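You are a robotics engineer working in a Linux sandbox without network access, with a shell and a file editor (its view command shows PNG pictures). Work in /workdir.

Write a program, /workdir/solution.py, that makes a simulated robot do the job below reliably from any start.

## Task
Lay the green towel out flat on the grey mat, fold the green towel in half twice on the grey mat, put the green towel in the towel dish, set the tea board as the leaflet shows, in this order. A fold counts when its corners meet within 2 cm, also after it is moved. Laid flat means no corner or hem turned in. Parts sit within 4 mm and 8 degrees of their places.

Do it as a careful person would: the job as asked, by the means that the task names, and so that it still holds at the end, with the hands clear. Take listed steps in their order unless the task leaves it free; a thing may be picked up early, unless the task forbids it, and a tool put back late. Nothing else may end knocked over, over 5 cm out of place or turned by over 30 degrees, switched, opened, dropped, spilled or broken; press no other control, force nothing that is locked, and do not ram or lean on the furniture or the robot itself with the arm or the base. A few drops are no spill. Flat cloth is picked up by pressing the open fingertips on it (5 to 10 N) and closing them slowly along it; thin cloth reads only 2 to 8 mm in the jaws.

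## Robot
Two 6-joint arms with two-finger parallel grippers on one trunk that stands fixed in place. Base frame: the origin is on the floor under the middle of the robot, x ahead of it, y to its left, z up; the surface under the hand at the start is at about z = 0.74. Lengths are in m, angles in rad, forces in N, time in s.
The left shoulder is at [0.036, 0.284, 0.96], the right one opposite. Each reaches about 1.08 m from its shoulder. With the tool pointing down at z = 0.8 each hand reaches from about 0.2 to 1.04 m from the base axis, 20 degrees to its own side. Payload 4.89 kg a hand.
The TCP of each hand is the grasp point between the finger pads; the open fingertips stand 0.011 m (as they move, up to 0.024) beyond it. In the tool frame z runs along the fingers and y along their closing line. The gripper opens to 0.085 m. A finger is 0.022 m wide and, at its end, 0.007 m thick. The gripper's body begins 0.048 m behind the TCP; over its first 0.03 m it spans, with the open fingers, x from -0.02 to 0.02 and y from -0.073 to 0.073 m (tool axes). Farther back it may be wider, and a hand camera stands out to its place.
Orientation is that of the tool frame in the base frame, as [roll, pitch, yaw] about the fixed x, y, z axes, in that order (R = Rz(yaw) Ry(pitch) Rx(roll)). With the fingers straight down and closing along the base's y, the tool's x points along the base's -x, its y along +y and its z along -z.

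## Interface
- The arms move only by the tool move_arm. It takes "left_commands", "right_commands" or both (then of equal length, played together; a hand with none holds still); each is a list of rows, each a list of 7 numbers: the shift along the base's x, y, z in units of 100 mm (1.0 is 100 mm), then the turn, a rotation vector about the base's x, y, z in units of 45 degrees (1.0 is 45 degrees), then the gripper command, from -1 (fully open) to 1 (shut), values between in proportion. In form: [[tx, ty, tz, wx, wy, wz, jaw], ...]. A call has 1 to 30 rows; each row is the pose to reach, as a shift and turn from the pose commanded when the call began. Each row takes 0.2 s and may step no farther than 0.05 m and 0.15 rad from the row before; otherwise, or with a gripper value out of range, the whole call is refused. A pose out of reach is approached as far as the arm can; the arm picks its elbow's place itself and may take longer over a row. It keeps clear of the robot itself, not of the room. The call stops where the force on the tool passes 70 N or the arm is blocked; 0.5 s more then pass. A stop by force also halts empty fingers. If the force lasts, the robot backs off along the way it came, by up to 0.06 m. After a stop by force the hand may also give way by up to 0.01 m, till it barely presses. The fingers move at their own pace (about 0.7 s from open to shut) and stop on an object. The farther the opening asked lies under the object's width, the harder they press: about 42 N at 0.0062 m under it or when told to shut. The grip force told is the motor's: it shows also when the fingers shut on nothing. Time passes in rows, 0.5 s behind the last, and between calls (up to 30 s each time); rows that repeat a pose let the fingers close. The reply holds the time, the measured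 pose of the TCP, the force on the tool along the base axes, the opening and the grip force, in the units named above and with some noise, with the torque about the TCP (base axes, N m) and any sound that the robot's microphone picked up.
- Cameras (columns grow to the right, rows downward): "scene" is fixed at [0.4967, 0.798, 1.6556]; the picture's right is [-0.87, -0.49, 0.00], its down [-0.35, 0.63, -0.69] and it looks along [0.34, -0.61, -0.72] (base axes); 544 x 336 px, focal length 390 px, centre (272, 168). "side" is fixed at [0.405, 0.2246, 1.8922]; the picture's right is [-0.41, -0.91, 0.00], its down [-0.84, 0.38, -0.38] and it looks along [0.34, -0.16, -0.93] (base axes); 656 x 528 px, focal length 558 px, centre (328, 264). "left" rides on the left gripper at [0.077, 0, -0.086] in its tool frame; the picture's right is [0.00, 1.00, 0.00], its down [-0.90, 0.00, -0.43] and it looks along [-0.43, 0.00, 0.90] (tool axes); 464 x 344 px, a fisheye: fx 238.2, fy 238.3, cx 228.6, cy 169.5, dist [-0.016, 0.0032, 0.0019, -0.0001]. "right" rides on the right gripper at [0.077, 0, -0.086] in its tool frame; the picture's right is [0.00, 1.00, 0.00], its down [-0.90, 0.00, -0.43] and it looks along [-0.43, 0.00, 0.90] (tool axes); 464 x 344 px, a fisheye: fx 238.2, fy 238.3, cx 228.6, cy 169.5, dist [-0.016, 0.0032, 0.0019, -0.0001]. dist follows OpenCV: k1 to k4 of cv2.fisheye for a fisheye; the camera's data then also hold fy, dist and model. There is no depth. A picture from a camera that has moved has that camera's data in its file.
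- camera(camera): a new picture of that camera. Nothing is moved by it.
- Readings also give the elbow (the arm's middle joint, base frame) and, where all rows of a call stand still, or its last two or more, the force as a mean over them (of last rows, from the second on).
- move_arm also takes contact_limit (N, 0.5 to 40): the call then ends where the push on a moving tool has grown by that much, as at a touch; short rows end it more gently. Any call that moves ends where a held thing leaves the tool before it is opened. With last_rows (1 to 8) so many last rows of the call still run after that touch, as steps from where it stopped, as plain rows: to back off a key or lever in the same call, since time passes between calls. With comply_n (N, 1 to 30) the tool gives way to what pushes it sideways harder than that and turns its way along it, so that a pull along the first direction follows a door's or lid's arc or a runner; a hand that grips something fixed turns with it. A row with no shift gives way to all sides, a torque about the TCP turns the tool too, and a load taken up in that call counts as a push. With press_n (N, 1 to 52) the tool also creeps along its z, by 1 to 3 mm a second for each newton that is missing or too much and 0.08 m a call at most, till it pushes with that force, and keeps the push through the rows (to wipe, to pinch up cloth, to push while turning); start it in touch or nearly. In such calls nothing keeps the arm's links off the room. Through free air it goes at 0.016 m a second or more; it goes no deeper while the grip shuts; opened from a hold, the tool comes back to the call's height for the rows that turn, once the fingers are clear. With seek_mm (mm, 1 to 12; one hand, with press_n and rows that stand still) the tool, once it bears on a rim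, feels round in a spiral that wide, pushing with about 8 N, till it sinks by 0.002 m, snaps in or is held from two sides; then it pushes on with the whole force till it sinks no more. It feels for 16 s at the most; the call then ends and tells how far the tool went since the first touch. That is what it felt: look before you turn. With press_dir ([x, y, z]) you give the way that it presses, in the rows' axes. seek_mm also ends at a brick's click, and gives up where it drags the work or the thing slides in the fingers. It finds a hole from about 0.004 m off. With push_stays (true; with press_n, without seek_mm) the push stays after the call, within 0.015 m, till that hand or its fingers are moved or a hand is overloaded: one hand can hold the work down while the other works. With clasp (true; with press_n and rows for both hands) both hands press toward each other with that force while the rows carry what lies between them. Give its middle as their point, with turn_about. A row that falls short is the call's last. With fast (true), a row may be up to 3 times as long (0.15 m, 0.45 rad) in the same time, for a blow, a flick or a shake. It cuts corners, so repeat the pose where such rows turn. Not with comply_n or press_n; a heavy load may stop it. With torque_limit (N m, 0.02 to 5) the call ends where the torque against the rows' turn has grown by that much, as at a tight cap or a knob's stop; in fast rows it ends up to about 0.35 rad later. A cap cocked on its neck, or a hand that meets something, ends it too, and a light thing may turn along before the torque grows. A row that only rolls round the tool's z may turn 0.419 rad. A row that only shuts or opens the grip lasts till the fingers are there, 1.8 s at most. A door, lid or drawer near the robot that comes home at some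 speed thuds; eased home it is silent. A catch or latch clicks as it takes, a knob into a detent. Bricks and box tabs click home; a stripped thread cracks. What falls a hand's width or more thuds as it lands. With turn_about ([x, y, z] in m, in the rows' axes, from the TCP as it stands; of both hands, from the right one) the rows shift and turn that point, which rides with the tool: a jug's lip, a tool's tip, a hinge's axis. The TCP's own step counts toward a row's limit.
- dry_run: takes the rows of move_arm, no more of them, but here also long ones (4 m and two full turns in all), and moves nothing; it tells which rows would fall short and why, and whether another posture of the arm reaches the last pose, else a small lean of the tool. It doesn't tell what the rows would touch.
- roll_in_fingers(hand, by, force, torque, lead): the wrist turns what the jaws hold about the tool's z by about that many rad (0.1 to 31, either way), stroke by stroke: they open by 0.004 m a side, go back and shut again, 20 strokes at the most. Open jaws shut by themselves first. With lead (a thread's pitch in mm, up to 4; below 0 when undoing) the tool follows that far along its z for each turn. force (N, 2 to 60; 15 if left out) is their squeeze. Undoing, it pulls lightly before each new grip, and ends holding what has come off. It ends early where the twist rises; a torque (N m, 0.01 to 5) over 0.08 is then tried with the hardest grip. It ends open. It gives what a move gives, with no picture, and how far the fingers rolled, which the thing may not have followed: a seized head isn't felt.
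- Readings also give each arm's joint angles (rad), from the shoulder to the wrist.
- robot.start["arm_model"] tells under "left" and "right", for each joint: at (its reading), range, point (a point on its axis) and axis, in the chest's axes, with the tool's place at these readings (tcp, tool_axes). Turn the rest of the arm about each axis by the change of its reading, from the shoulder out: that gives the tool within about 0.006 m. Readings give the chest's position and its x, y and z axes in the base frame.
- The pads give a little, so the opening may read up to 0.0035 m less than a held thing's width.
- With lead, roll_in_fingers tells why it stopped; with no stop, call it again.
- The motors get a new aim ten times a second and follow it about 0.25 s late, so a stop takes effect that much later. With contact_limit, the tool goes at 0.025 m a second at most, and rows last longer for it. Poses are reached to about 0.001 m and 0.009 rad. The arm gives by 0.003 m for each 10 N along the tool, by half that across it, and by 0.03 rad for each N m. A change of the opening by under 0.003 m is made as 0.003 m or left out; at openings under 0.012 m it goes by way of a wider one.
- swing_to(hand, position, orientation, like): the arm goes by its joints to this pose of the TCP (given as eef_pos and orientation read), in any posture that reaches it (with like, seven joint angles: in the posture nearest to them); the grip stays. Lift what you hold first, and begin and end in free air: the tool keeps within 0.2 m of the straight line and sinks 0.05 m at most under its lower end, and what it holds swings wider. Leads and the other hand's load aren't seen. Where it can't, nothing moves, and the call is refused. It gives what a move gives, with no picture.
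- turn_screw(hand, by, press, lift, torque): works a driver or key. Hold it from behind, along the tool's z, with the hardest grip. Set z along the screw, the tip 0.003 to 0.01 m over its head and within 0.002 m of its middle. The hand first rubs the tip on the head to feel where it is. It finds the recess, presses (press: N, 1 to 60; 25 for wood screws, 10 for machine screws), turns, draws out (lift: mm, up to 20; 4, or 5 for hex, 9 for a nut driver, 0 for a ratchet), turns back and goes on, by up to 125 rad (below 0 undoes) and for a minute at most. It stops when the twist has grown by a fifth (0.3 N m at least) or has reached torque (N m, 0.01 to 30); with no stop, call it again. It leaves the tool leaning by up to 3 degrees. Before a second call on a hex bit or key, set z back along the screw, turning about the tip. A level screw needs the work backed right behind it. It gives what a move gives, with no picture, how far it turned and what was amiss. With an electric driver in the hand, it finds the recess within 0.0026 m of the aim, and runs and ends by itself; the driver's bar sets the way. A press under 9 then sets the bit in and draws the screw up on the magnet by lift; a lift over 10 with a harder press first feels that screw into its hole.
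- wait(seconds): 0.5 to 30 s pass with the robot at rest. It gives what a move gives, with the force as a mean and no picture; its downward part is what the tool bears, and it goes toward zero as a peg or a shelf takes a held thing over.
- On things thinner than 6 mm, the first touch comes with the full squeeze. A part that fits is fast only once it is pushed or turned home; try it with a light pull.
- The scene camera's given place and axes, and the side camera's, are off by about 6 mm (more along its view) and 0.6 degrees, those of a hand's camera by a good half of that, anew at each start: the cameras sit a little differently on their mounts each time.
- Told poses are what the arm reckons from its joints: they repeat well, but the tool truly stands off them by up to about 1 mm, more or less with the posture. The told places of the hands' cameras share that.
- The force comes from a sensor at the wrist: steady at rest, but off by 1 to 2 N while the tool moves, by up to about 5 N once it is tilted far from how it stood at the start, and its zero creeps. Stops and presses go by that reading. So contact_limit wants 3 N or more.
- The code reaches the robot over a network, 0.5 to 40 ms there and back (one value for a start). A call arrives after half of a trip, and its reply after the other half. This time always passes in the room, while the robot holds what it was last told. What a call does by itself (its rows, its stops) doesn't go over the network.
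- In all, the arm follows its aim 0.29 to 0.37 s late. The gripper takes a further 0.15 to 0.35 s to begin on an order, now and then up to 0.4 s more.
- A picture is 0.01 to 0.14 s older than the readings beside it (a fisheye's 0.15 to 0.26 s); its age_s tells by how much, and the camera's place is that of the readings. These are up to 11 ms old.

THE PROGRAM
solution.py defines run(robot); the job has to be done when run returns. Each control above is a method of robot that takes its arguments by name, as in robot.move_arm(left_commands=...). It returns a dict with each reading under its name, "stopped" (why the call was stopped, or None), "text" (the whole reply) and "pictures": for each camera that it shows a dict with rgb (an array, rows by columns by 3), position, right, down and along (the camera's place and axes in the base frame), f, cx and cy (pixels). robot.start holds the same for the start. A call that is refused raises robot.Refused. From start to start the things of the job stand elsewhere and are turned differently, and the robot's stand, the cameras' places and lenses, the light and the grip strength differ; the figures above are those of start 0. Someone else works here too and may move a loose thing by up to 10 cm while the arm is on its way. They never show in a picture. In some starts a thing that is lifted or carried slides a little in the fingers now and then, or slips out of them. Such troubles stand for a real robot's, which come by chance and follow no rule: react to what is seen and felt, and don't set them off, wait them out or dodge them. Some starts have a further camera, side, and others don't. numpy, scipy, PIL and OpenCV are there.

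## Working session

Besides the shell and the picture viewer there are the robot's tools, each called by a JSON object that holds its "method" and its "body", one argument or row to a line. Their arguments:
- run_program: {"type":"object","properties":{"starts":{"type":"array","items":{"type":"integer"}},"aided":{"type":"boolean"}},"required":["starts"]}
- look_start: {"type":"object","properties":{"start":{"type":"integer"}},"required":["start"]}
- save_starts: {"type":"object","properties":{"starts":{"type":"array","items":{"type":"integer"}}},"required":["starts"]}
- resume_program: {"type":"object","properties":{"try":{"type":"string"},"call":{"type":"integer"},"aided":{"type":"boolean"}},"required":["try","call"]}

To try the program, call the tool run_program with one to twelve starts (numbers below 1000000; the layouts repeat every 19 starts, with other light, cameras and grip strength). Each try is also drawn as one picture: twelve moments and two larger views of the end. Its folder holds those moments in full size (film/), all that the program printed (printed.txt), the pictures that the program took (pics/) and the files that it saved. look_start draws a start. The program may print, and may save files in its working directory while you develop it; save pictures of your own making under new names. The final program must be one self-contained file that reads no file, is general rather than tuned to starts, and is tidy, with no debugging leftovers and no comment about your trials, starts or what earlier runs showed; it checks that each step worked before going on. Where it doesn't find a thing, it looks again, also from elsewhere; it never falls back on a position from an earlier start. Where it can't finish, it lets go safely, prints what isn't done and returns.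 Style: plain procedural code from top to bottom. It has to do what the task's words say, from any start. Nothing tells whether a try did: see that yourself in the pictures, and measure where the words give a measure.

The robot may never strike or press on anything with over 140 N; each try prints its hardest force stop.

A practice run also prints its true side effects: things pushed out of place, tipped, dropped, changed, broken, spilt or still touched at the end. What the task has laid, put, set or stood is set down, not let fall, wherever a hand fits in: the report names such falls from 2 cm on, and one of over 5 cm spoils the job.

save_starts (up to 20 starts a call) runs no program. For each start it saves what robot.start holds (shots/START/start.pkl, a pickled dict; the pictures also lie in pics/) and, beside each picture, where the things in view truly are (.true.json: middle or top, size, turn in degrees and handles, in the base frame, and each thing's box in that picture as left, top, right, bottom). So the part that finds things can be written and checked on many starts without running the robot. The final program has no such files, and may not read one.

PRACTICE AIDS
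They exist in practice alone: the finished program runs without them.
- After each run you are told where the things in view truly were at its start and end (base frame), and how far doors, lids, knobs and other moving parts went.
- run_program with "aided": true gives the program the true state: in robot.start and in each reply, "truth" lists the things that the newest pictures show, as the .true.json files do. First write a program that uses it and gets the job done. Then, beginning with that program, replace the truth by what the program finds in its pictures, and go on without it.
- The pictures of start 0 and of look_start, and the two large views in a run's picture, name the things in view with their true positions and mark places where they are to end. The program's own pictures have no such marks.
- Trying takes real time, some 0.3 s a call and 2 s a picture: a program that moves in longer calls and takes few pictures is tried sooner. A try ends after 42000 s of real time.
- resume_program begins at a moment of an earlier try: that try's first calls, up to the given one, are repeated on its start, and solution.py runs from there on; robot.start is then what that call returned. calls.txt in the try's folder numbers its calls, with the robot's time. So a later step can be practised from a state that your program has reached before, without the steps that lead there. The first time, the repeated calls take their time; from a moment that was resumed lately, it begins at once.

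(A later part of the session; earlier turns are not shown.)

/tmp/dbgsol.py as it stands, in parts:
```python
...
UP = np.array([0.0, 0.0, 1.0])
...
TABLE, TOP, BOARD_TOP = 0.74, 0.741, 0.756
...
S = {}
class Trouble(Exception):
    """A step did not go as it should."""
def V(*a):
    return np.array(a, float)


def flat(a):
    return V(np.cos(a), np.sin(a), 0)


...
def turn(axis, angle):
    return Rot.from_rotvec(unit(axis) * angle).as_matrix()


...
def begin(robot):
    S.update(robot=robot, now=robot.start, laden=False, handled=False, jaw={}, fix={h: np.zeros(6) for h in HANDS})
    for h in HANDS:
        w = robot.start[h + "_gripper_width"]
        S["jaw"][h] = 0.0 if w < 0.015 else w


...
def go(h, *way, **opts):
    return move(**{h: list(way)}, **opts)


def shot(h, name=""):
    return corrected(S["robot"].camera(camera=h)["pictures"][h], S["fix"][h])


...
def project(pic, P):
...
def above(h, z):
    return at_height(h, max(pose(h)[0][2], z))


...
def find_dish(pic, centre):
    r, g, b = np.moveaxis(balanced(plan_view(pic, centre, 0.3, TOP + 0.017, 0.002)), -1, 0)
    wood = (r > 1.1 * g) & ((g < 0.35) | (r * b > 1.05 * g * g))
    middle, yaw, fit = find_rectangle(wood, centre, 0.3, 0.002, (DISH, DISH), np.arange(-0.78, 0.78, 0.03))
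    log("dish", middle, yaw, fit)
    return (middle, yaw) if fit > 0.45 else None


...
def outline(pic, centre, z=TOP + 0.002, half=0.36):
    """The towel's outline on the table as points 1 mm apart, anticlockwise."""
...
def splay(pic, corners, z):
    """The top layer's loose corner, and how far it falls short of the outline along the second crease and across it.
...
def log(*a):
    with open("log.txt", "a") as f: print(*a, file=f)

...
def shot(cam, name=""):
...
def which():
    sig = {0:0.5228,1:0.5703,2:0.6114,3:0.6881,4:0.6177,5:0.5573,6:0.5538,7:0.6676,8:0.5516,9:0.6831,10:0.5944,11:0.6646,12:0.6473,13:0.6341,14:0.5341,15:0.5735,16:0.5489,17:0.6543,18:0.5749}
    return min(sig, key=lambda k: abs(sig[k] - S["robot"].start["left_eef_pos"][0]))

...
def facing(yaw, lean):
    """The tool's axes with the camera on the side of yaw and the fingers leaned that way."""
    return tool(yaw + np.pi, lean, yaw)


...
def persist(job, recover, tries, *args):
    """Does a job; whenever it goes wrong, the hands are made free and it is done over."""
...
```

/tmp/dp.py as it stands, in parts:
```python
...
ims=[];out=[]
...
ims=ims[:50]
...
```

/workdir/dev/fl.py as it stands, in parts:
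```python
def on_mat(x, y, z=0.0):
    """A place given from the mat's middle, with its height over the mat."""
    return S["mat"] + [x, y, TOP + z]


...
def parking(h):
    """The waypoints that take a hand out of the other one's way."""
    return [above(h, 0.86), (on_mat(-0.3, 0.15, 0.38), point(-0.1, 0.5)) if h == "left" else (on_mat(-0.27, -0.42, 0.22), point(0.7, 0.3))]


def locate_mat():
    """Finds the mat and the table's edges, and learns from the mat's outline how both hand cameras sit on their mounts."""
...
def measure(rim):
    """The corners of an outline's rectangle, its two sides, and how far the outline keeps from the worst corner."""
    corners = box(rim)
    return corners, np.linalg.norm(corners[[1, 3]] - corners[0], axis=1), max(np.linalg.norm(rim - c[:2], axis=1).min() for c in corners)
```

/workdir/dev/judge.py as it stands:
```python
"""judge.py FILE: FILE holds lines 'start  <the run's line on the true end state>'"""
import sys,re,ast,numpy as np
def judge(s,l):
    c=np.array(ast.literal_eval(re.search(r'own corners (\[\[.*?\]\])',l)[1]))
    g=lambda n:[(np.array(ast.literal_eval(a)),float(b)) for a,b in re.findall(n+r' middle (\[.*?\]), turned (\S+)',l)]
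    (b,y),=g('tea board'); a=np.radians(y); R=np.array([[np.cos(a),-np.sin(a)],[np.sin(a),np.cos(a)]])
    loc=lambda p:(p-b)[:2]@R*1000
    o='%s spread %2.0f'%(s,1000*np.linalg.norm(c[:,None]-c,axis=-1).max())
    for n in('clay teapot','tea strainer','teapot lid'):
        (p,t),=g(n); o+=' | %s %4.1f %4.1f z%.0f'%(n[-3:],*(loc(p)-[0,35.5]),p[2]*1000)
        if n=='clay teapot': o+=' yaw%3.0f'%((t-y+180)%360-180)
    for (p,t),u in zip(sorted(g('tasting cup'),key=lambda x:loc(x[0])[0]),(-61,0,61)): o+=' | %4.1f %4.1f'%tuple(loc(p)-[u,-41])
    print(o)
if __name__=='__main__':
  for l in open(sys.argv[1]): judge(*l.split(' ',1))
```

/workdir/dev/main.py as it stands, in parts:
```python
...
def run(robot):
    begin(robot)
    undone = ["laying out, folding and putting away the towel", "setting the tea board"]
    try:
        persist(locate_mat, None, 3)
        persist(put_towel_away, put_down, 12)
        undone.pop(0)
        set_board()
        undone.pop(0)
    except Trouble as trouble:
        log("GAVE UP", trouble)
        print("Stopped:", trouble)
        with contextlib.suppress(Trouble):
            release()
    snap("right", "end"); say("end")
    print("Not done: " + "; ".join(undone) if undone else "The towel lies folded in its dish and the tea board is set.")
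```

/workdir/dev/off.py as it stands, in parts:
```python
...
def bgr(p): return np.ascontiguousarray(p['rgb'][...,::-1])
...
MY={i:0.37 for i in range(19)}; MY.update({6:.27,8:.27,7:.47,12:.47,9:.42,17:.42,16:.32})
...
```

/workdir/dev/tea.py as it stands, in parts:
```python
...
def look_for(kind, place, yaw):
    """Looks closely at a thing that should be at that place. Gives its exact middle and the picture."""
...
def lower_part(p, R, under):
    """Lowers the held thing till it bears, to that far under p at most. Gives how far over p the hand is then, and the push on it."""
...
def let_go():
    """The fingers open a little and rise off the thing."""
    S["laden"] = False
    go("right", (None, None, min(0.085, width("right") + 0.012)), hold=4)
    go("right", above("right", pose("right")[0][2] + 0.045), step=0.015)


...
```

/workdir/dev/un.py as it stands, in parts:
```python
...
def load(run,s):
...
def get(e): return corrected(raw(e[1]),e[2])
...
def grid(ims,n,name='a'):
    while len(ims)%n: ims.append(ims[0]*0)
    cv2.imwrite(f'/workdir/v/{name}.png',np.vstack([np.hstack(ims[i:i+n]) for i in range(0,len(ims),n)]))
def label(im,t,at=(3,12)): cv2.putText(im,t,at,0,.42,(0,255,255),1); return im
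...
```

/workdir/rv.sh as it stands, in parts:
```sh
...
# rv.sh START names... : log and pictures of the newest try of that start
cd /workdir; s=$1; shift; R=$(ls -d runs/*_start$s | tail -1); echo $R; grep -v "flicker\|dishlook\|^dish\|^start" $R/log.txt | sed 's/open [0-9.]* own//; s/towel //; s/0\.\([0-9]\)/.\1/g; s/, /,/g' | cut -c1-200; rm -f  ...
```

View /workdir/v/a.png

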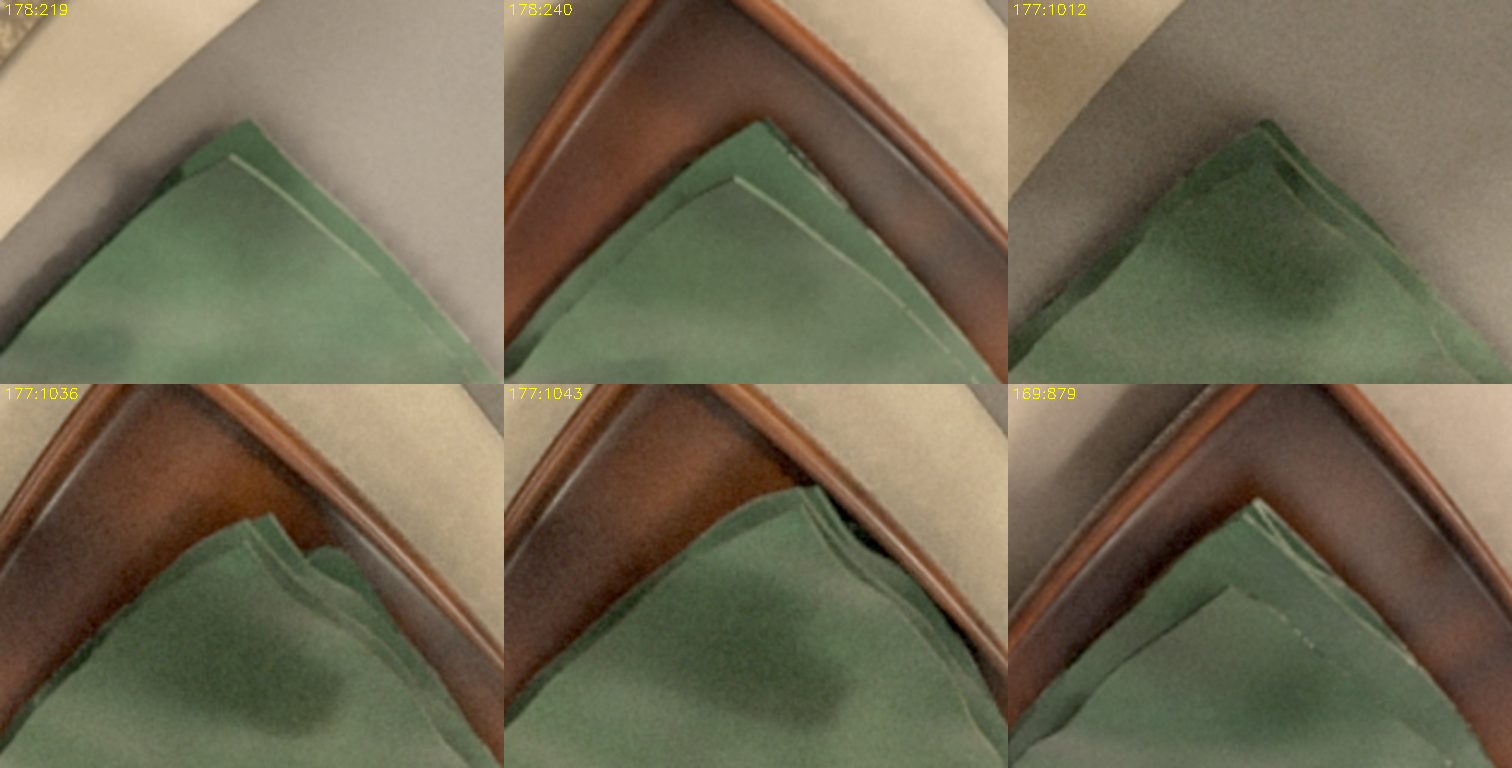

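```bash
cd /workdir; cat > /tmp/w3.py <<'E'
exec(open('/workdir/dev/un.py').read())
run=sys.argv[1]; ims=[]
for s in map(int,sys.argv[2:]):
    my=MY[s%19]
    for k,a in enumerate(load(run,s)):
        c=None
        for i,e in enumerate(a):
            if e[0]=='survey': last=e
            if e[0]=='dish': rim=outline(get(e),V(.885,my-.343,0),TOP+.008,.2); c,sd,bl=measure(rim); print(s,k+1,'dish',(sd*1000).round(1),round(bl*1000,1))
            if e[0]=='cornermat' and c is None: c,sd,bl=measure(outline(get(last),V(.81,my,0))); print(s,k+1,'mat',(sd*1000).round(1),round(bl*1000,1))
            if e[0][:6]=='corner':
                p=get(e); r=splay(p,c,TOP+(.002 if e[0]=='cornermat' else .007))
                im=bgr(p).copy()
                im=cv2.resize(np.clip(255*(im/255.)**.7,0,255).astype(np.uint8)[40:200,130:340],None,fx=1.48,fy=1.48,interpolation=cv2.INTER_CUBIC)
                if r: cv2.circle(im,tuple(((project(p,r[0])-[130,40])*1.48).astype(int).tolist()),3,(0,0,255),1)
                ims.append(label(im,f'{s}:{k+1} {e[0][6:]} '+('%.0f %.0f'%(r[1]*1000,r[2]*1000) if r else '-')))
grid(ims,5)
E
rm -f v/a.png; python3 /tmp/w3.py 090 170
```

```text
Traceback (most recent call last):
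  File "/tmp/w3.py", line 10, in <module>
    if e[0]=='cornermat' and c is None: c,sd,bl=measure(outline(get(last),V(.81,my,0))); print(s,k+1,'mat',(sd*1000).round(1),round(bl*1000,1))
                                                ^^^^^^^
NameError: name 'measure' is not defined
```

View /workdir/v/a.png

```text
The path /workdir/v/a.png does not exist. Please provide a valid path.
```

```bash
cd /workdir; cat dev/off.py; cat dev/strip.py; cat all.sh; sed -i "1a exec(open('/workdir/solution.py').read())" /tmp/w3.py; rm -f v/a.png; python3 /tmp/w3.py 090 170
```

```text
import sys, pickle, glob, json
sys.path.insert(0,'/workdir'); sys.path.insert(0,'/workdir/dev')
from lib import *
from montage import montage
class FR: pass
def load_start(i):
    r=FR(); r.start=pickle.load(open(f'/workdir/shots/{i}/start.pkl','rb')); begin(r); return r.start
def tri(obs):
    A=np.zeros((3,3)); b=np.zeros(3)
    for pic,uv in obs:
        d=rays(pic,uv); M=np.eye(3)-np.outer(d,d); A+=M; b+=M@pic['position']
    return np.linalg.solve(A,b)
def L(f): return pickle.load(open(f,'rb'))
def bgr(p): return np.ascontiguousarray(p['rgb'][...,::-1])
def T(p,name): return [t for t in (p.get('truth') or []) if t['name']==name]
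def topview(p,x0,x1,y0,y1,res=0.001,z=0.742):
    X,Y=np.meshgrid(np.arange(x1,x0,-res),np.arange(y1,y0,-res),indexing='ij')
    uv=project(p,np.stack([X,Y,np.full_like(X,z)],-1)).astype(np.float32)
    return cv2.remap(bgr(p),uv[...,0],uv[...,1],cv2.INTER_CUBIC)
def marked(p):
    im=bgr(p).copy()
    for t in T(p,'green towel'):
        for c in t['own_corners']: cv2.circle(im,tuple(project(p,c).astype(int)),4,(0,0,255),1)
    return im
def top(p,my,res=0.001):
    q=dict(p); q['rgb']=marked(p)[...,::-1]
    return topview(q,0.56,1.08,my-0.26,my+0.26,res)
MY={i:0.37 for i in range(19)}; MY.update({6:.27,8:.27,7:.47,12:.47,9:.42,17:.42,16:.32})
log=lambda *a:print(*a)
exec(open('/workdir/dev/see.py').read())
def show(p,my,res=0.0014,half=0.28,z=0.742,cx=0.81):
    """top view (x up, y left) with outline, vertices (yellow) and true corners (red)"""
    im=topview(p,cx-half,cx+half,my-half,my+half,res,z)
    px=lambda q:(int(round((my+half-q[1])/res)),int(round((cx+half-q[0])/res)))
    try:
        rim=outline(p,(cx,my),z)
        for v in vertices(rim):
            cv2.circle(im,px(v['p']),2,(0,255,255),-1); cv2.putText(im,'%d'%np.degrees(v['angle']),px(v['p']+[.005,-.005,0]),0,0.35,(0,255,255),1)
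        cv2.putText(im,'%.3f'%(cv2.contourArea(rim.astype(np.float32))/0.09),(3,im.shape[0]-6),0,0.5,(255,255,255),1)
    except Exception as e: print(e)
    for t in T(p,'green towel'):
        for c in t['own_corners']: cv2.circle(im,px(c),4,(0,0,255) if c[2]<0.752 else (255,0,255),1)
    return im
def crop(p,size=300):
    im=marked(p); t=T(p,'green towel')
    if t:
        uv=project(p,np.array(t[0]['own_corners'])); c=(uv.min(0)+uv.max(0))/2; h=max(60,(uv.max(0)-uv.min(0)).max()*0.7); k=size/2/h
        im=cv2.warpAffine(im,np.array([[k,0,size/2-c[0]*k],[0,k,size/2-c[1]*k]]),(size,size),flags=cv2.INTER_CUBIC)
    return im
def K(run,s,name): return [L(f) for f in sorted(glob.glob(f'/workdir/runs/{run}_start{s}/k*{name}.pkl'))]
"""Builds the tidy solution.py from the dev files."""
import ast, re
parts=[("head",None),("lib",None),("see","Seeing the mat, the dish and the towel"),("tsee","Seeing the tea things"),("fl","Laying the towel out"),("f5","Folding the towel and putting it away"),("tea","Setting the tea board"),("main","The whole job")]
src="".join((f"\n\n# ---- {t} ----\n" if t else "")+open(f"/workdir/dev/{n}.py").read() for n,t in parts)
lines=src.split("\n")
dbg=[n for n in ast.walk(ast.parse(src)) if isinstance(n,ast.Expr) and isinstance(n.value,ast.Call) and getattr(n.value.func,"id","") in("log","snap","say","compare")]
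for n in sorted(dbg,key=lambda n:(n.lineno,n.col_offset),reverse=True):
    head=lines[n.lineno-1][:n.col_offset].rstrip().rstrip(";"); assert not lines[n.end_lineno-1][n.end_col_offset:].strip()
    lines[n.lineno-1:n.end_lineno]=[head] if head else []
s="\n".join(lines)
s=re.sub(r'shot\((h|"left"|"right"), (?:name(?:="")?|"\w+"(?: \+ kind(?:\.replace\(" ", "_"\))?)?)\)',r"shot(\1)",s)
s=re.sub(r'survey\((?:name=""|"\w+")\)',"survey()",s)
s=re.sub(r"((?:match|loose)_corners\([^()]+), (?:name|\"\w+\")\)",r"\1)",s)
s=re.sub(r"(# ---- .* ----)\n+",r"\1\n\n",s); s=re.sub(r"\n{4,}","\n\n\n",s).rstrip()+"\n"
t=ast.parse(s)
names=[n.id for n in ast.walk(t) if isinstance(n,ast.Name) and isinstance(n.ctx,ast.Load)]
print("unused:",[n.name for n in t.body if isinstance(n,ast.FunctionDef) and n.name not in names and n.name!="run"],"leftover:",re.findall(r"\b(?:snap|say|compare|which|truth|open)\(|(?<!np\.)\blog\(|\"own\"",s),len(s.split("\n")),"lines")
open("/workdir/solution.py","w").write(s)
#!/bin/bash
cd /workdir; ./mk.sh dev/tsee.py dev/fl.py dev/f5.py dev/tea.py dev/main.py "$@"
170 1 mat [163.9 159.1] 10.1
170 1 dish [153.  153.1] 24.5
170 4 mat [163.4 160. ] 11.0
170 4 dish [153.6 162.6] 18.8
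170 5 mat [164.8 158.3] 8.3
170 7 mat [166.  158.6] 10.8
170 9 mat [163.  157.9] 8.9
170 9 dish [157.2 150.6] 8.0
170 10 mat [161.4 158. ] 8.4
170 11 mat [163.4 157.1] 8.0
170 11 dish [161.3 150.5] 11.5
170 12 mat [163.6 156.4] 6.7
170 12 dish [157.  151.1] 7.7
```

View /workdir/v/a.png

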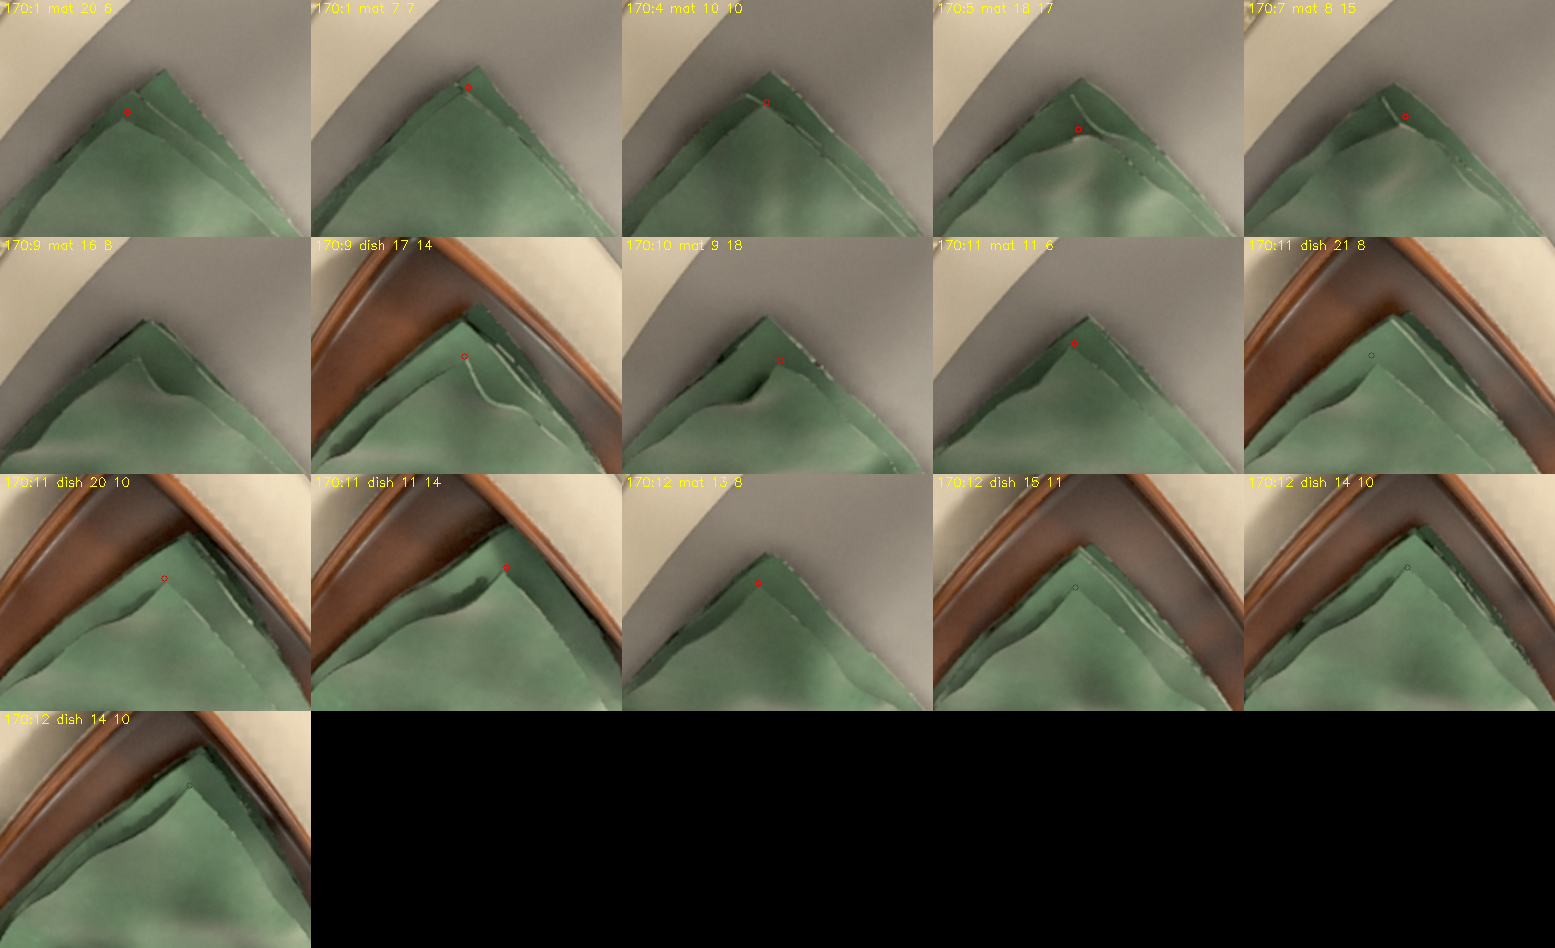

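```bash
cd /workdir; grep -l "teapot lid middle" /tmp/* runs/*/*.txt 2>/dev/null | head; ls -t /tmp/*.txt | head; cat dev/dbg.py; grep -n "log(\|snap(\|say(\|compare(" dev/tea.py; grep -i "lid\|strainer" runs/089_start160/log.txt | head -20
```

```text
/tmp/e089.txt
/tmp/m1.txt
/tmp/m2.txt
/tmp/e089.txt
/tmp/e_1.txt
/tmp/e_0.txt
/tmp/i6.txt
/tmp/i7.txt

import pickle as _pk, time as _time
_N = [0]
_T0 = _time.time()
def log(*a):
    with open("log.txt", "a") as f: print(*a, file=f)

def truth(name, r=None):
    r = r or S["now"]
    return [x for x in (r.get("truth") or []) if x["name"] == name]

def shot(cam, name=""):
    r = S["robot"].camera(camera=cam)
    if cam not in r["pictures"]: return
    raw = r["pictures"][cam]
    p = corrected(raw, S["fix"].get(cam, np.zeros(6))); p["truth"] = r.get("truth"); p["tcp"] = {h: pose(h) for h in HANDS}; p["fix"] = S["fix"].get(cam); p["mat"] = S.get("mat")
    _N[0] += 1
    _pk.dump(p, open(f"k{_N[0]:03d}_{cam}_{name}.pkl", "wb"))
    t = truth("green towel", r)
    if t:
        o = S["own"] = np.array(t[0]["own_corners"])
        log("   towel", name, "open", t[0].get("lies_open"), "own", t[0].get("own_corners"), "top", t[0].get("top_z"), "spread %.3f" % np.linalg.norm(o[:, None] - o, axis=-1).max(), "k%d" % _N[0])
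    return p
snap = shot

def say(tag, r=None):
    r = r or S["now"]
    extra = [l for l in r["text"].split("\n") if not l.startswith(("left_", "right_", "time_s", "chest", "stopped")) and "joints allow" not in l]
    log(tag, "t=%.1f" % r["time_s"], "wall=%.0f" % (_time.time() - _T0), (r["stopped"] or "")[:60], *[f"| {h[0]} {r[h+'_eef_pos']} F{r[h+'_wrist_force']} w={r[h+'_gripper_width']}" for h in HANDS], *extra)

def which():
    sig = {0:0.5228,1:0.5703,2:0.6114,3:0.6881,4:0.6177,5:0.5573,6:0.5538,7:0.6676,8:0.5516,9:0.6831,10:0.5944,11:0.6646,12:0.6473,13:0.6341,14:0.5341,15:0.5735,16:0.5489,17:0.6543,18:0.5749}
    return min(sig, key=lambda k: abs(sig[k] - S["robot"].start["left_eef_pos"][0]))

def compare(pic, kind, place, spout=None):
    name = {'teapot': 'clay teapot', 'strainer': 'tea strainer', 'lid': 'teapot lid', 'cup': 'tasting cup'}.get(kind, 'tea board')
    ts = [t for t in (pic.get("truth") or []) if t["name"] == name]
    if place is None or not ts: return log("   true", kind, place, "-")
    if name == 'tea board':
        t = ts[0]; a = np.radians(t["yaw"])
        ts = [dict(t, centre=V(*t["centre"]) + u * flat(a) + v * flat(a + np.pi / 2)) for u, v in ((0, .0355), (-.061, -.041), (0, -.041), (.061, -.041))]
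    t = min(ts, key=lambda t: np.linalg.norm((V(*t["centre"]) - place)[:2]))
    log("   true", kind, "error", ((place - t["centre"])[:2] * 1000).round(1), "foot", t["foot_top_z"][0], "tilt", t["tilt"], "yaw", t["yaw"],
        "spout error %.1f" % np.degrees(wrap(spout - np.radians(t["yaw"] + 180))) if kind == "teapot" and spout is not None else "")
103:            log("   grip", kind, "yaw %.2f -> %.2f lean %.1f room %.4f %.4f" % (yaw, end, lean, room(source, kind, source, yaw, lean), room(goal, seat, base, end, lean)))
116:    compare(pic, kind, seen, spout_heading(pic, seen) if kind == "teapot" else None)
162:    go("right", (p, R, span - 0.007), hold=4); say("gripped")
177:        log("   lowered high %.4f" % high, "force", force.round(1), "torque", torque.round(3), "w", width("right"), S["now"]["right_finger_force"])
214:    go("right", *way, step=0.025, hold=1); say("carried")
229:    log("   SITS", kind, ((sits - goal)[:2] * 1000).round(1), "turned %.1f" % np.degrees(turned))
241:        log("STEP", step)
      found strainer [ 0.6866 -0.3702  0.74  ] 0.93
      found lid [ 0.7904 -0.3602  0.74  ] 1.00
      found strainer [ 0.6863 -0.3695  0.74  ] 0.90
      found lid [ 0.7902 -0.3601  0.74  ] 1.00
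      found strainer [ 0.6862 -0.3704  0.74  ] 0.92
      found lid [ 0.7901 -0.3604  0.74  ] 1.00
   grip strainer yaw 4.03 -> 4.03 lean 0.5 room 0.0120 0.0120
      found strainer [ 0.6849 -0.3732  0.74  ] 1.00
   true strainer [ 0.6843196  -0.37260866  0.74      ] -
      found strainer [ 0.6851 -0.3728  0.74  ] 0.94
      found strainer [ 0.6181 -0.0451  0.7785] 1.00
   true strainer [ 0.61877115 -0.04512379  0.7785    ] -
   SITS strainer [ 0.7 -0.5] turned 0.5
      found lid [ 0.79   -0.3603  0.74  ] 0.99
   grip lid yaw 5.33 -> 5.33 lean 0.4 room 0.0120 0.0120
      found strainer [ 0.6197 -0.0468  0.7785] 0.88
   true strainer [ 0.61851146 -0.04533058  0.7785    ] -
      found lid [ 0.7902 -0.3604  0.74  ] 1.00
   true lid [ 0.79031035 -0.36032939  0.74      ] -
      found lid [ 0.79   -0.3603  0.74  ] 0.89
```

View /workdir/runs/090_start175/film.png

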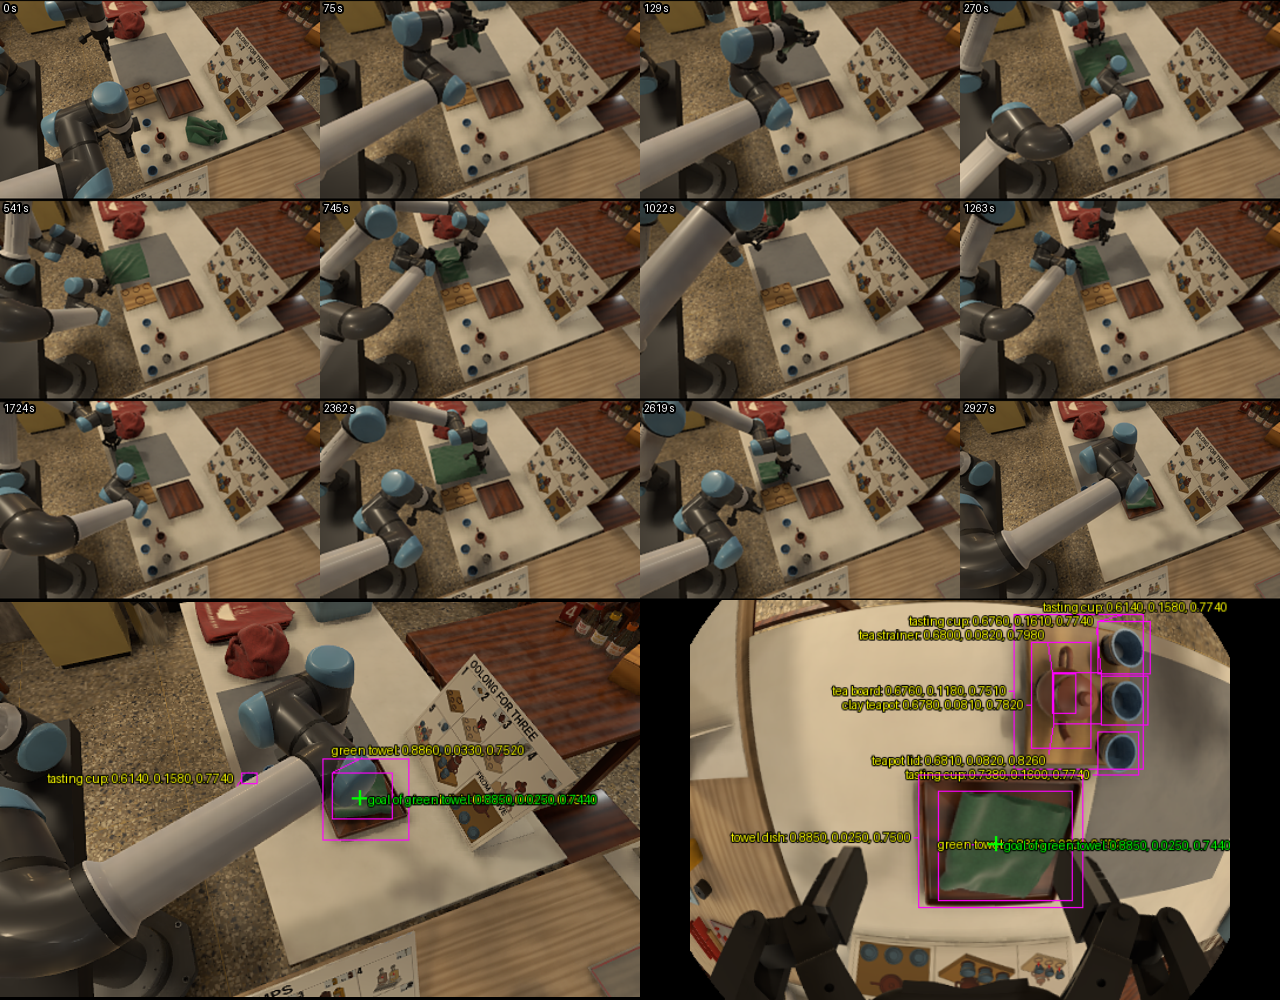

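```bash
cd /workdir; python3 dev/judge.py /tmp/e089.txt; for s in 155 156 157 158 159 160 161 162 163 164 165 166; do echo $s $(grep "SITS \(teapot\|strainer\|lid\)" runs/089_start$s/log.txt | sed 's/turned.*//; s/SITS//'); done; cat dev/tea.py | sed -n 186,250p
```

```text
155 spread  9 | pot  0.5  0.6 z782 yaw  0 | ner -0.6 -1.4 z797 | lid -0.6 -1.4 z826 | -0.1 -1.8 |  1.1 -1.2 |  1.3 -0.4
163 spread 17 | pot -1.3  1.5 z782 yaw  1 | ner -2.3  2.4 z797 | lid -3.4  3.4 z826 | -0.6 -0.2 |  0.5 -3.0 |  1.5  0.2
159 spread 13 | pot -0.2  1.8 z782 yaw  0 | ner -2.3  2.5 z797 | lid -1.5  3.7 z826 |  0.2 -0.9 |  0.9 -1.3 |  1.6 -1.7
156 spread  8 | pot -0.4  1.5 z782 yaw  0 | ner -1.4  0.5 z798 | lid -2.4  1.5 z826 | -0.7 -0.9 |  0.3 -1.0 | -0.7 -0.1
155 teapot [-0.1 0.6] strainer [-2. 1.3] lid [-0.9 0.2]
156 teapot [ 0.7 -0.6] strainer [-0.4 1.1] lid [1.7 1.6]
157 teapot [ 0.1 -2.9] teapot [-0.7 0.2] strainer [0.8 0.5] lid [-0.6 -0.4]
158 teapot [-0.5 0.4] strainer [-1.3 -0.2] lid [-0.8 0.8]
159 teapot [1.6 1. ] strainer [0.5 1.4] lid [ 2.4 -3.4]
160 teapot [ 1.2 -0.7] strainer [ 0.7 -0.5] lid [-1.2 0.7]
161 teapot [-0.9 -0.4] strainer [-0.9 0.9] lid [-2.6 0.1]
162 teapot [ 0.6 -0. ] strainer [-0.1 0.8] lid [1. 0.1]
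163 teapot [1.7 1.5] strainer [0.2 1.3] lid [-0.3 -0.5]
164 teapot [-0.6 -0.7] strainer [-1.1 -0.1] lid [-1.9 0.7]
165 teapot [-0.2 -2. ] strainer [-0.2 0.8] lid [-0.8 1.5]
166 teapot [-1.1 -0.4] strainer [-1.1 -0.4] lid [-1.2 0.6]
    go("right", (None, None, min(0.085, width("right") + 0.012)), hold=4)
    go("right", above("right", pose("right")[0][2] + 0.045), step=0.015)


def set_part(step):
    """Does one step of the leaflet, and checks that the thing then sits in its place."""
    kind, spot, foot, seat, seat_foot = SETTING[step]
    board, things = survey_tea(SETTING[:step])
    middle, frame = board
    source, spout = things[kind].pop(np.argmax([p[1] for p, _ in things[kind]]))
    if kind == "teapot":
        source, pic = look_for(kind, source, max(np.pi + V(0, -0.7, 0.7, -1.4, 1.4), key=lambda a: within_reach(*looking(kind, source, a))))
        spout = spout_heading(pic, source)
    base, wanted = on_board(board, spot, seat_foot), angle(frame[:, 1]) + np.pi / 2
    obstacles = slab(middle, frame, BOARD, BOARD_TOP + 0.003) + slab(*S["dish"], (DISH, DISH), TABLE + 0.022)
    obstacles += [post for k in things for p, a in things[k] for post in posts(k, p, a)]
    stack = [post for k, at, z, _, _ in SETTING[:step] for post in posts(k, on_board(board, at, z), wanted)]
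    yaw, end, lean = choose_grip(kind, source, base, seat, lifted(base, foot), obstacles + (stack if kind == "cup" else []), stack,
                                 (spout, wanted) if kind == "teapot" else None)
    if np.linalg.norm((source - base)[:2]) > 0.05:
        S["seat"] = look_for(seat, base, end)[0]
    goal = lifted(base if S["seat"] is None else S["seat"], foot)
    source, pic = look_for(kind, source, yaw)
    turned = wrap(spout_heading(pic, source) - spout) if kind == "teapot" else 0.0
    if abs(turned) > 0.15:
        raise Trouble("the teapot has been turned")
    way = carrying(kind, source, goal, (yaw, end - turned), lean, obstacles + stack)
    take_part(kind, source, yaw, lean)
    go("right", *way, step=0.025, hold=1); say("carried")
    # The fingertips reach under the strainer's collar, so it sinks the last bit into the teapot by itself.
    short = 0.0095 * (kind == "strainer")
    p, R = gripping(kind, goal + short * UP + turn(UP, end) @ S["nudge"], end - turned, lean)
    high, torque = lower_part(p, R, 0.008 * (not short))
    if abs(high) > 0.003:
        S["nudge"] = S["nudge"] - 0.0012 * turn(UP, -end) @ unit(np.cross(UP, torque))
        go("right", above("right", pose("right")[0][2] + 0.01), *[(p + max(high, 0) * UP, R) for p, R in way[::-1]], step=0.025)
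        lower_part(*gripping(kind, source, yaw, lean), 0.008)
        raise Trouble("the " + kind + " did not go into its place")
    let_go()
    sits, pic = look_for(kind, goal, end)
    turned = wrap(spout_heading(pic, sits) - wanted) if kind == "teapot" else 0.0
    # The strainer and the lid are centred by what they sit in; their height has shown that they went in.
    slack = {"teapot": 0.0019 + 0.0008 * S["nudge"].any(), "strainer": 0.005, "lid": 0.012, "cup": 0.0027}[kind]
    log("   SITS", kind, ((sits - goal)[:2] * 1000).round(1), "turned %.1f" % np.degrees(turned))
    if np.linalg.norm(sits - goal) > slack or abs(turned) > 0.08:
        S["nudge"][1] -= np.clip(0.7 * (sits - goal) @ flat(end + np.pi / 2), -0.002, 0.002)
        raise Trouble("the " + kind + " does not sit in its place")


def set_board():
    """Sets the tea things on the board one by one, with the right hand."""
    S["board"] = None
    go("left", *parking("left"))
    persist(true_camera, let_go, 3)
    for step in range(len(SETTING)):
        log("STEP", step)
        S.update(seat=None, nudge=np.zeros(3))
        persist(set_part, let_go, 7, step)
    go("right", above("right", 0.95), (on_mat(-0.06, -0.4, 0.24), facing(np.pi, 0.05), 0.085), hold=2)
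```

```bash
cd /workdir
python3 - <<'E'
p='dev/tea.py'; s=open(p).read()
s=s.replace('''        raise Trouble("the " + kind + " did not go into its place")
    let_go()
    sits, pic = look_for(kind, goal, end)
''','''        raise Trouble("the " + kind + " did not go into its place")
    if kind == "lid":
        # The play of the lid and the strainer in their seats is used to bring both over the middle of the ring.
        go("right", (p + (high + 0.003) * UP,), step=0.0015, hold=1)
        lower_part(p - np.clip(S["off"]["teapot"] + S["off"]["strainer"], -0.003, 0.003), R, 0.008)
    let_go()
    sits, pic = look_for(kind, goal, end)
    S["off"][kind] = sits - goal
''')
s=s.replace('''    S["board"] = None
    go("left", *parking("left"))''','''    S.update(board=None, off={})
    go("left", *parking("left"))''')
open(p,'w').write(s)
p='dev/main.py'; s=open(p).read()
s=s.replace("put_down, 12)","put_down, 20)"); open(p,'w').write(s)
E
cat dev/e21.py; cat dev/main.py; cat mk.sh; grep -h -B3 "SITS lid" runs/089_start16[0-5]/log.txt | grep lowered; grep -h -A12 "grip lid" runs/089_start16[0-5]/log.txt | grep lowered
```

```text
def run(robot):
    begin(robot)
    try:
        locate_mat()
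        go("left", (on_mat(-0.3, 0.15, 0.38), point(-0.1, 0.5)))
        go("right", above("right", 0.95), (on_mat(-0.06, -0.47, 0.28), facing(np.pi, 0.05), 0.085), hold=2)
        d = find_dish(shot("right", "dish"), on_mat(0.05, -0.3))
        S["dish"] = d[0], turn(UP, d[1])
        set_board()
        go("right", above("right", 0.95), (on_mat(-0.06, -0.4, 0.24), facing(np.pi, 0.05), 0.085), hold=2)
        p = shot("right", "end"); say("end")
    except Trouble as e:
        log("TROUBLE", e); print("trouble", e)


def persist(job, recover, tries, *args):
    """Does a job; whenever it goes wrong, the hands are made free and it is done over."""
    for attempt in range(1, tries + 1):
        try:
            return job(*args)
        except (Trouble, ValueError, IndexError) as trouble:
            log("TROUBLE", trouble); say("trouble")
            print(f"{job.__name__}, attempt {attempt}: {trouble}")
            if recover:
                persist(recover, None, 3)
    raise Trouble(f"{job.__name__} failed {tries} times")


def release():
    """Both grippers open where they are."""
    S["laden"] = False
    move(**{h: (None, None, min(0.085, width(h) + 0.02)) for h in HANDS}, hold=3)


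def run(robot):
    begin(robot)
    undone = ["laying out, folding and putting away the towel", "setting the tea board"]
    try:
        persist(locate_mat, None, 3)
        persist(put_towel_away, put_down, 20)
        undone.pop(0)
        set_board()
        undone.pop(0)
    except Trouble as trouble:
        log("GAVE UP", trouble)
        print("Stopped:", trouble)
        with contextlib.suppress(Trouble):
            release()
    snap("right", "end"); say("end")
    print("Not done: " + "; ".join(undone) if undone else "The towel lies folded in its dish and the tea board is set.")
#!/bin/bash
cd /workdir; cat dev/lib.py dev/see.py dev/dbg.py "$@" > solution.py; python3 -m py_compile solution.py
   lowered high 0.0009 force [ 0.4 -0.7  1.6] torque [0.178 0.117 0.011] w 0.014 22.8
   lowered high -0.0000 force [ 0.5  0.2 -0.2] torque [-0.086  0.07  -0.025] w 0.014 24.5
   lowered high 0.0003 force [0.8 0.2 1.2] torque [ 0.017  0.14  -0.048] w 0.0141 17.3
   lowered high 0.0002 force [-0.9 -0.2  1.3] torque [ 0.086 -0.12   0.058] w 0.0136 27.4
   lowered high 0.0018 force [0.5 0.3 0.5] torque [-0.03   0.082 -0.038] w 0.0141 22.3
   lowered high 0.0011 force [-0.2  0.2  0.8] torque [0.004 0.01  0.001] w 0.014 30.0
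```

```bash
cd /workdir; cat > dev/e36.py <<'E'

def stack_truth(tag):
    ts = {t["name"]: t for t in shot("right", tag).get("truth") or []}
    S["tb"] = b = ts.get("tea board") or S.get("tb"); out = [tag]
    for n in ("clay teapot", "tea strainer", "teapot lid"):
        if n in ts and b:
            d = ((V(*ts[n]["centre"]) - b["centre"]) @ turn(UP, np.radians(b["yaw"])))[:2] * 1000 - [0, 36.5]
            out.append("%s %.1f %.1f (%.1f) z%.1f tilt %s" % (n[-3:], *d, np.hypot(*d), ts[n]["centre"][2] * 1000, ts[n]["tilt"]))
    log("STACK", *out)

_lower = lower_part
def lower_part(p, R, under):
    r = _lower(p, R, under)
    if S["step"] == 2: stack_truth("in")
    return r

def run(robot):
    begin(robot)
    try:
        locate_mat()
        go("right", above("right", 0.95), (on_mat(-0.06, -0.47, 0.28), facing(np.pi, 0.05), 0.085), hold=2)
        d = find_dish(shot("right", "dish"), on_mat(0.05, -0.3))
        S["dish"] = d[0], turn(UP, d[1])
        S.update(board=None, off={})
        persist(true_camera, let_go, 3)
        for step in range(3):
            S.update(seat=None, step=step, nudge=0.0015 * flat(which()) * (step == 0))
            persist(set_part, let_go, 7, step)
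            if step: stack_truth("after")
        log("OFF", {k: (v[:2] * 1000).round(1) for k, v in S["off"].items()})
    except Trouble as e:
        log("TROUBLE", e); print("trouble", e)
E
./all.sh dev/e36.py
```

```text
(no output)
```

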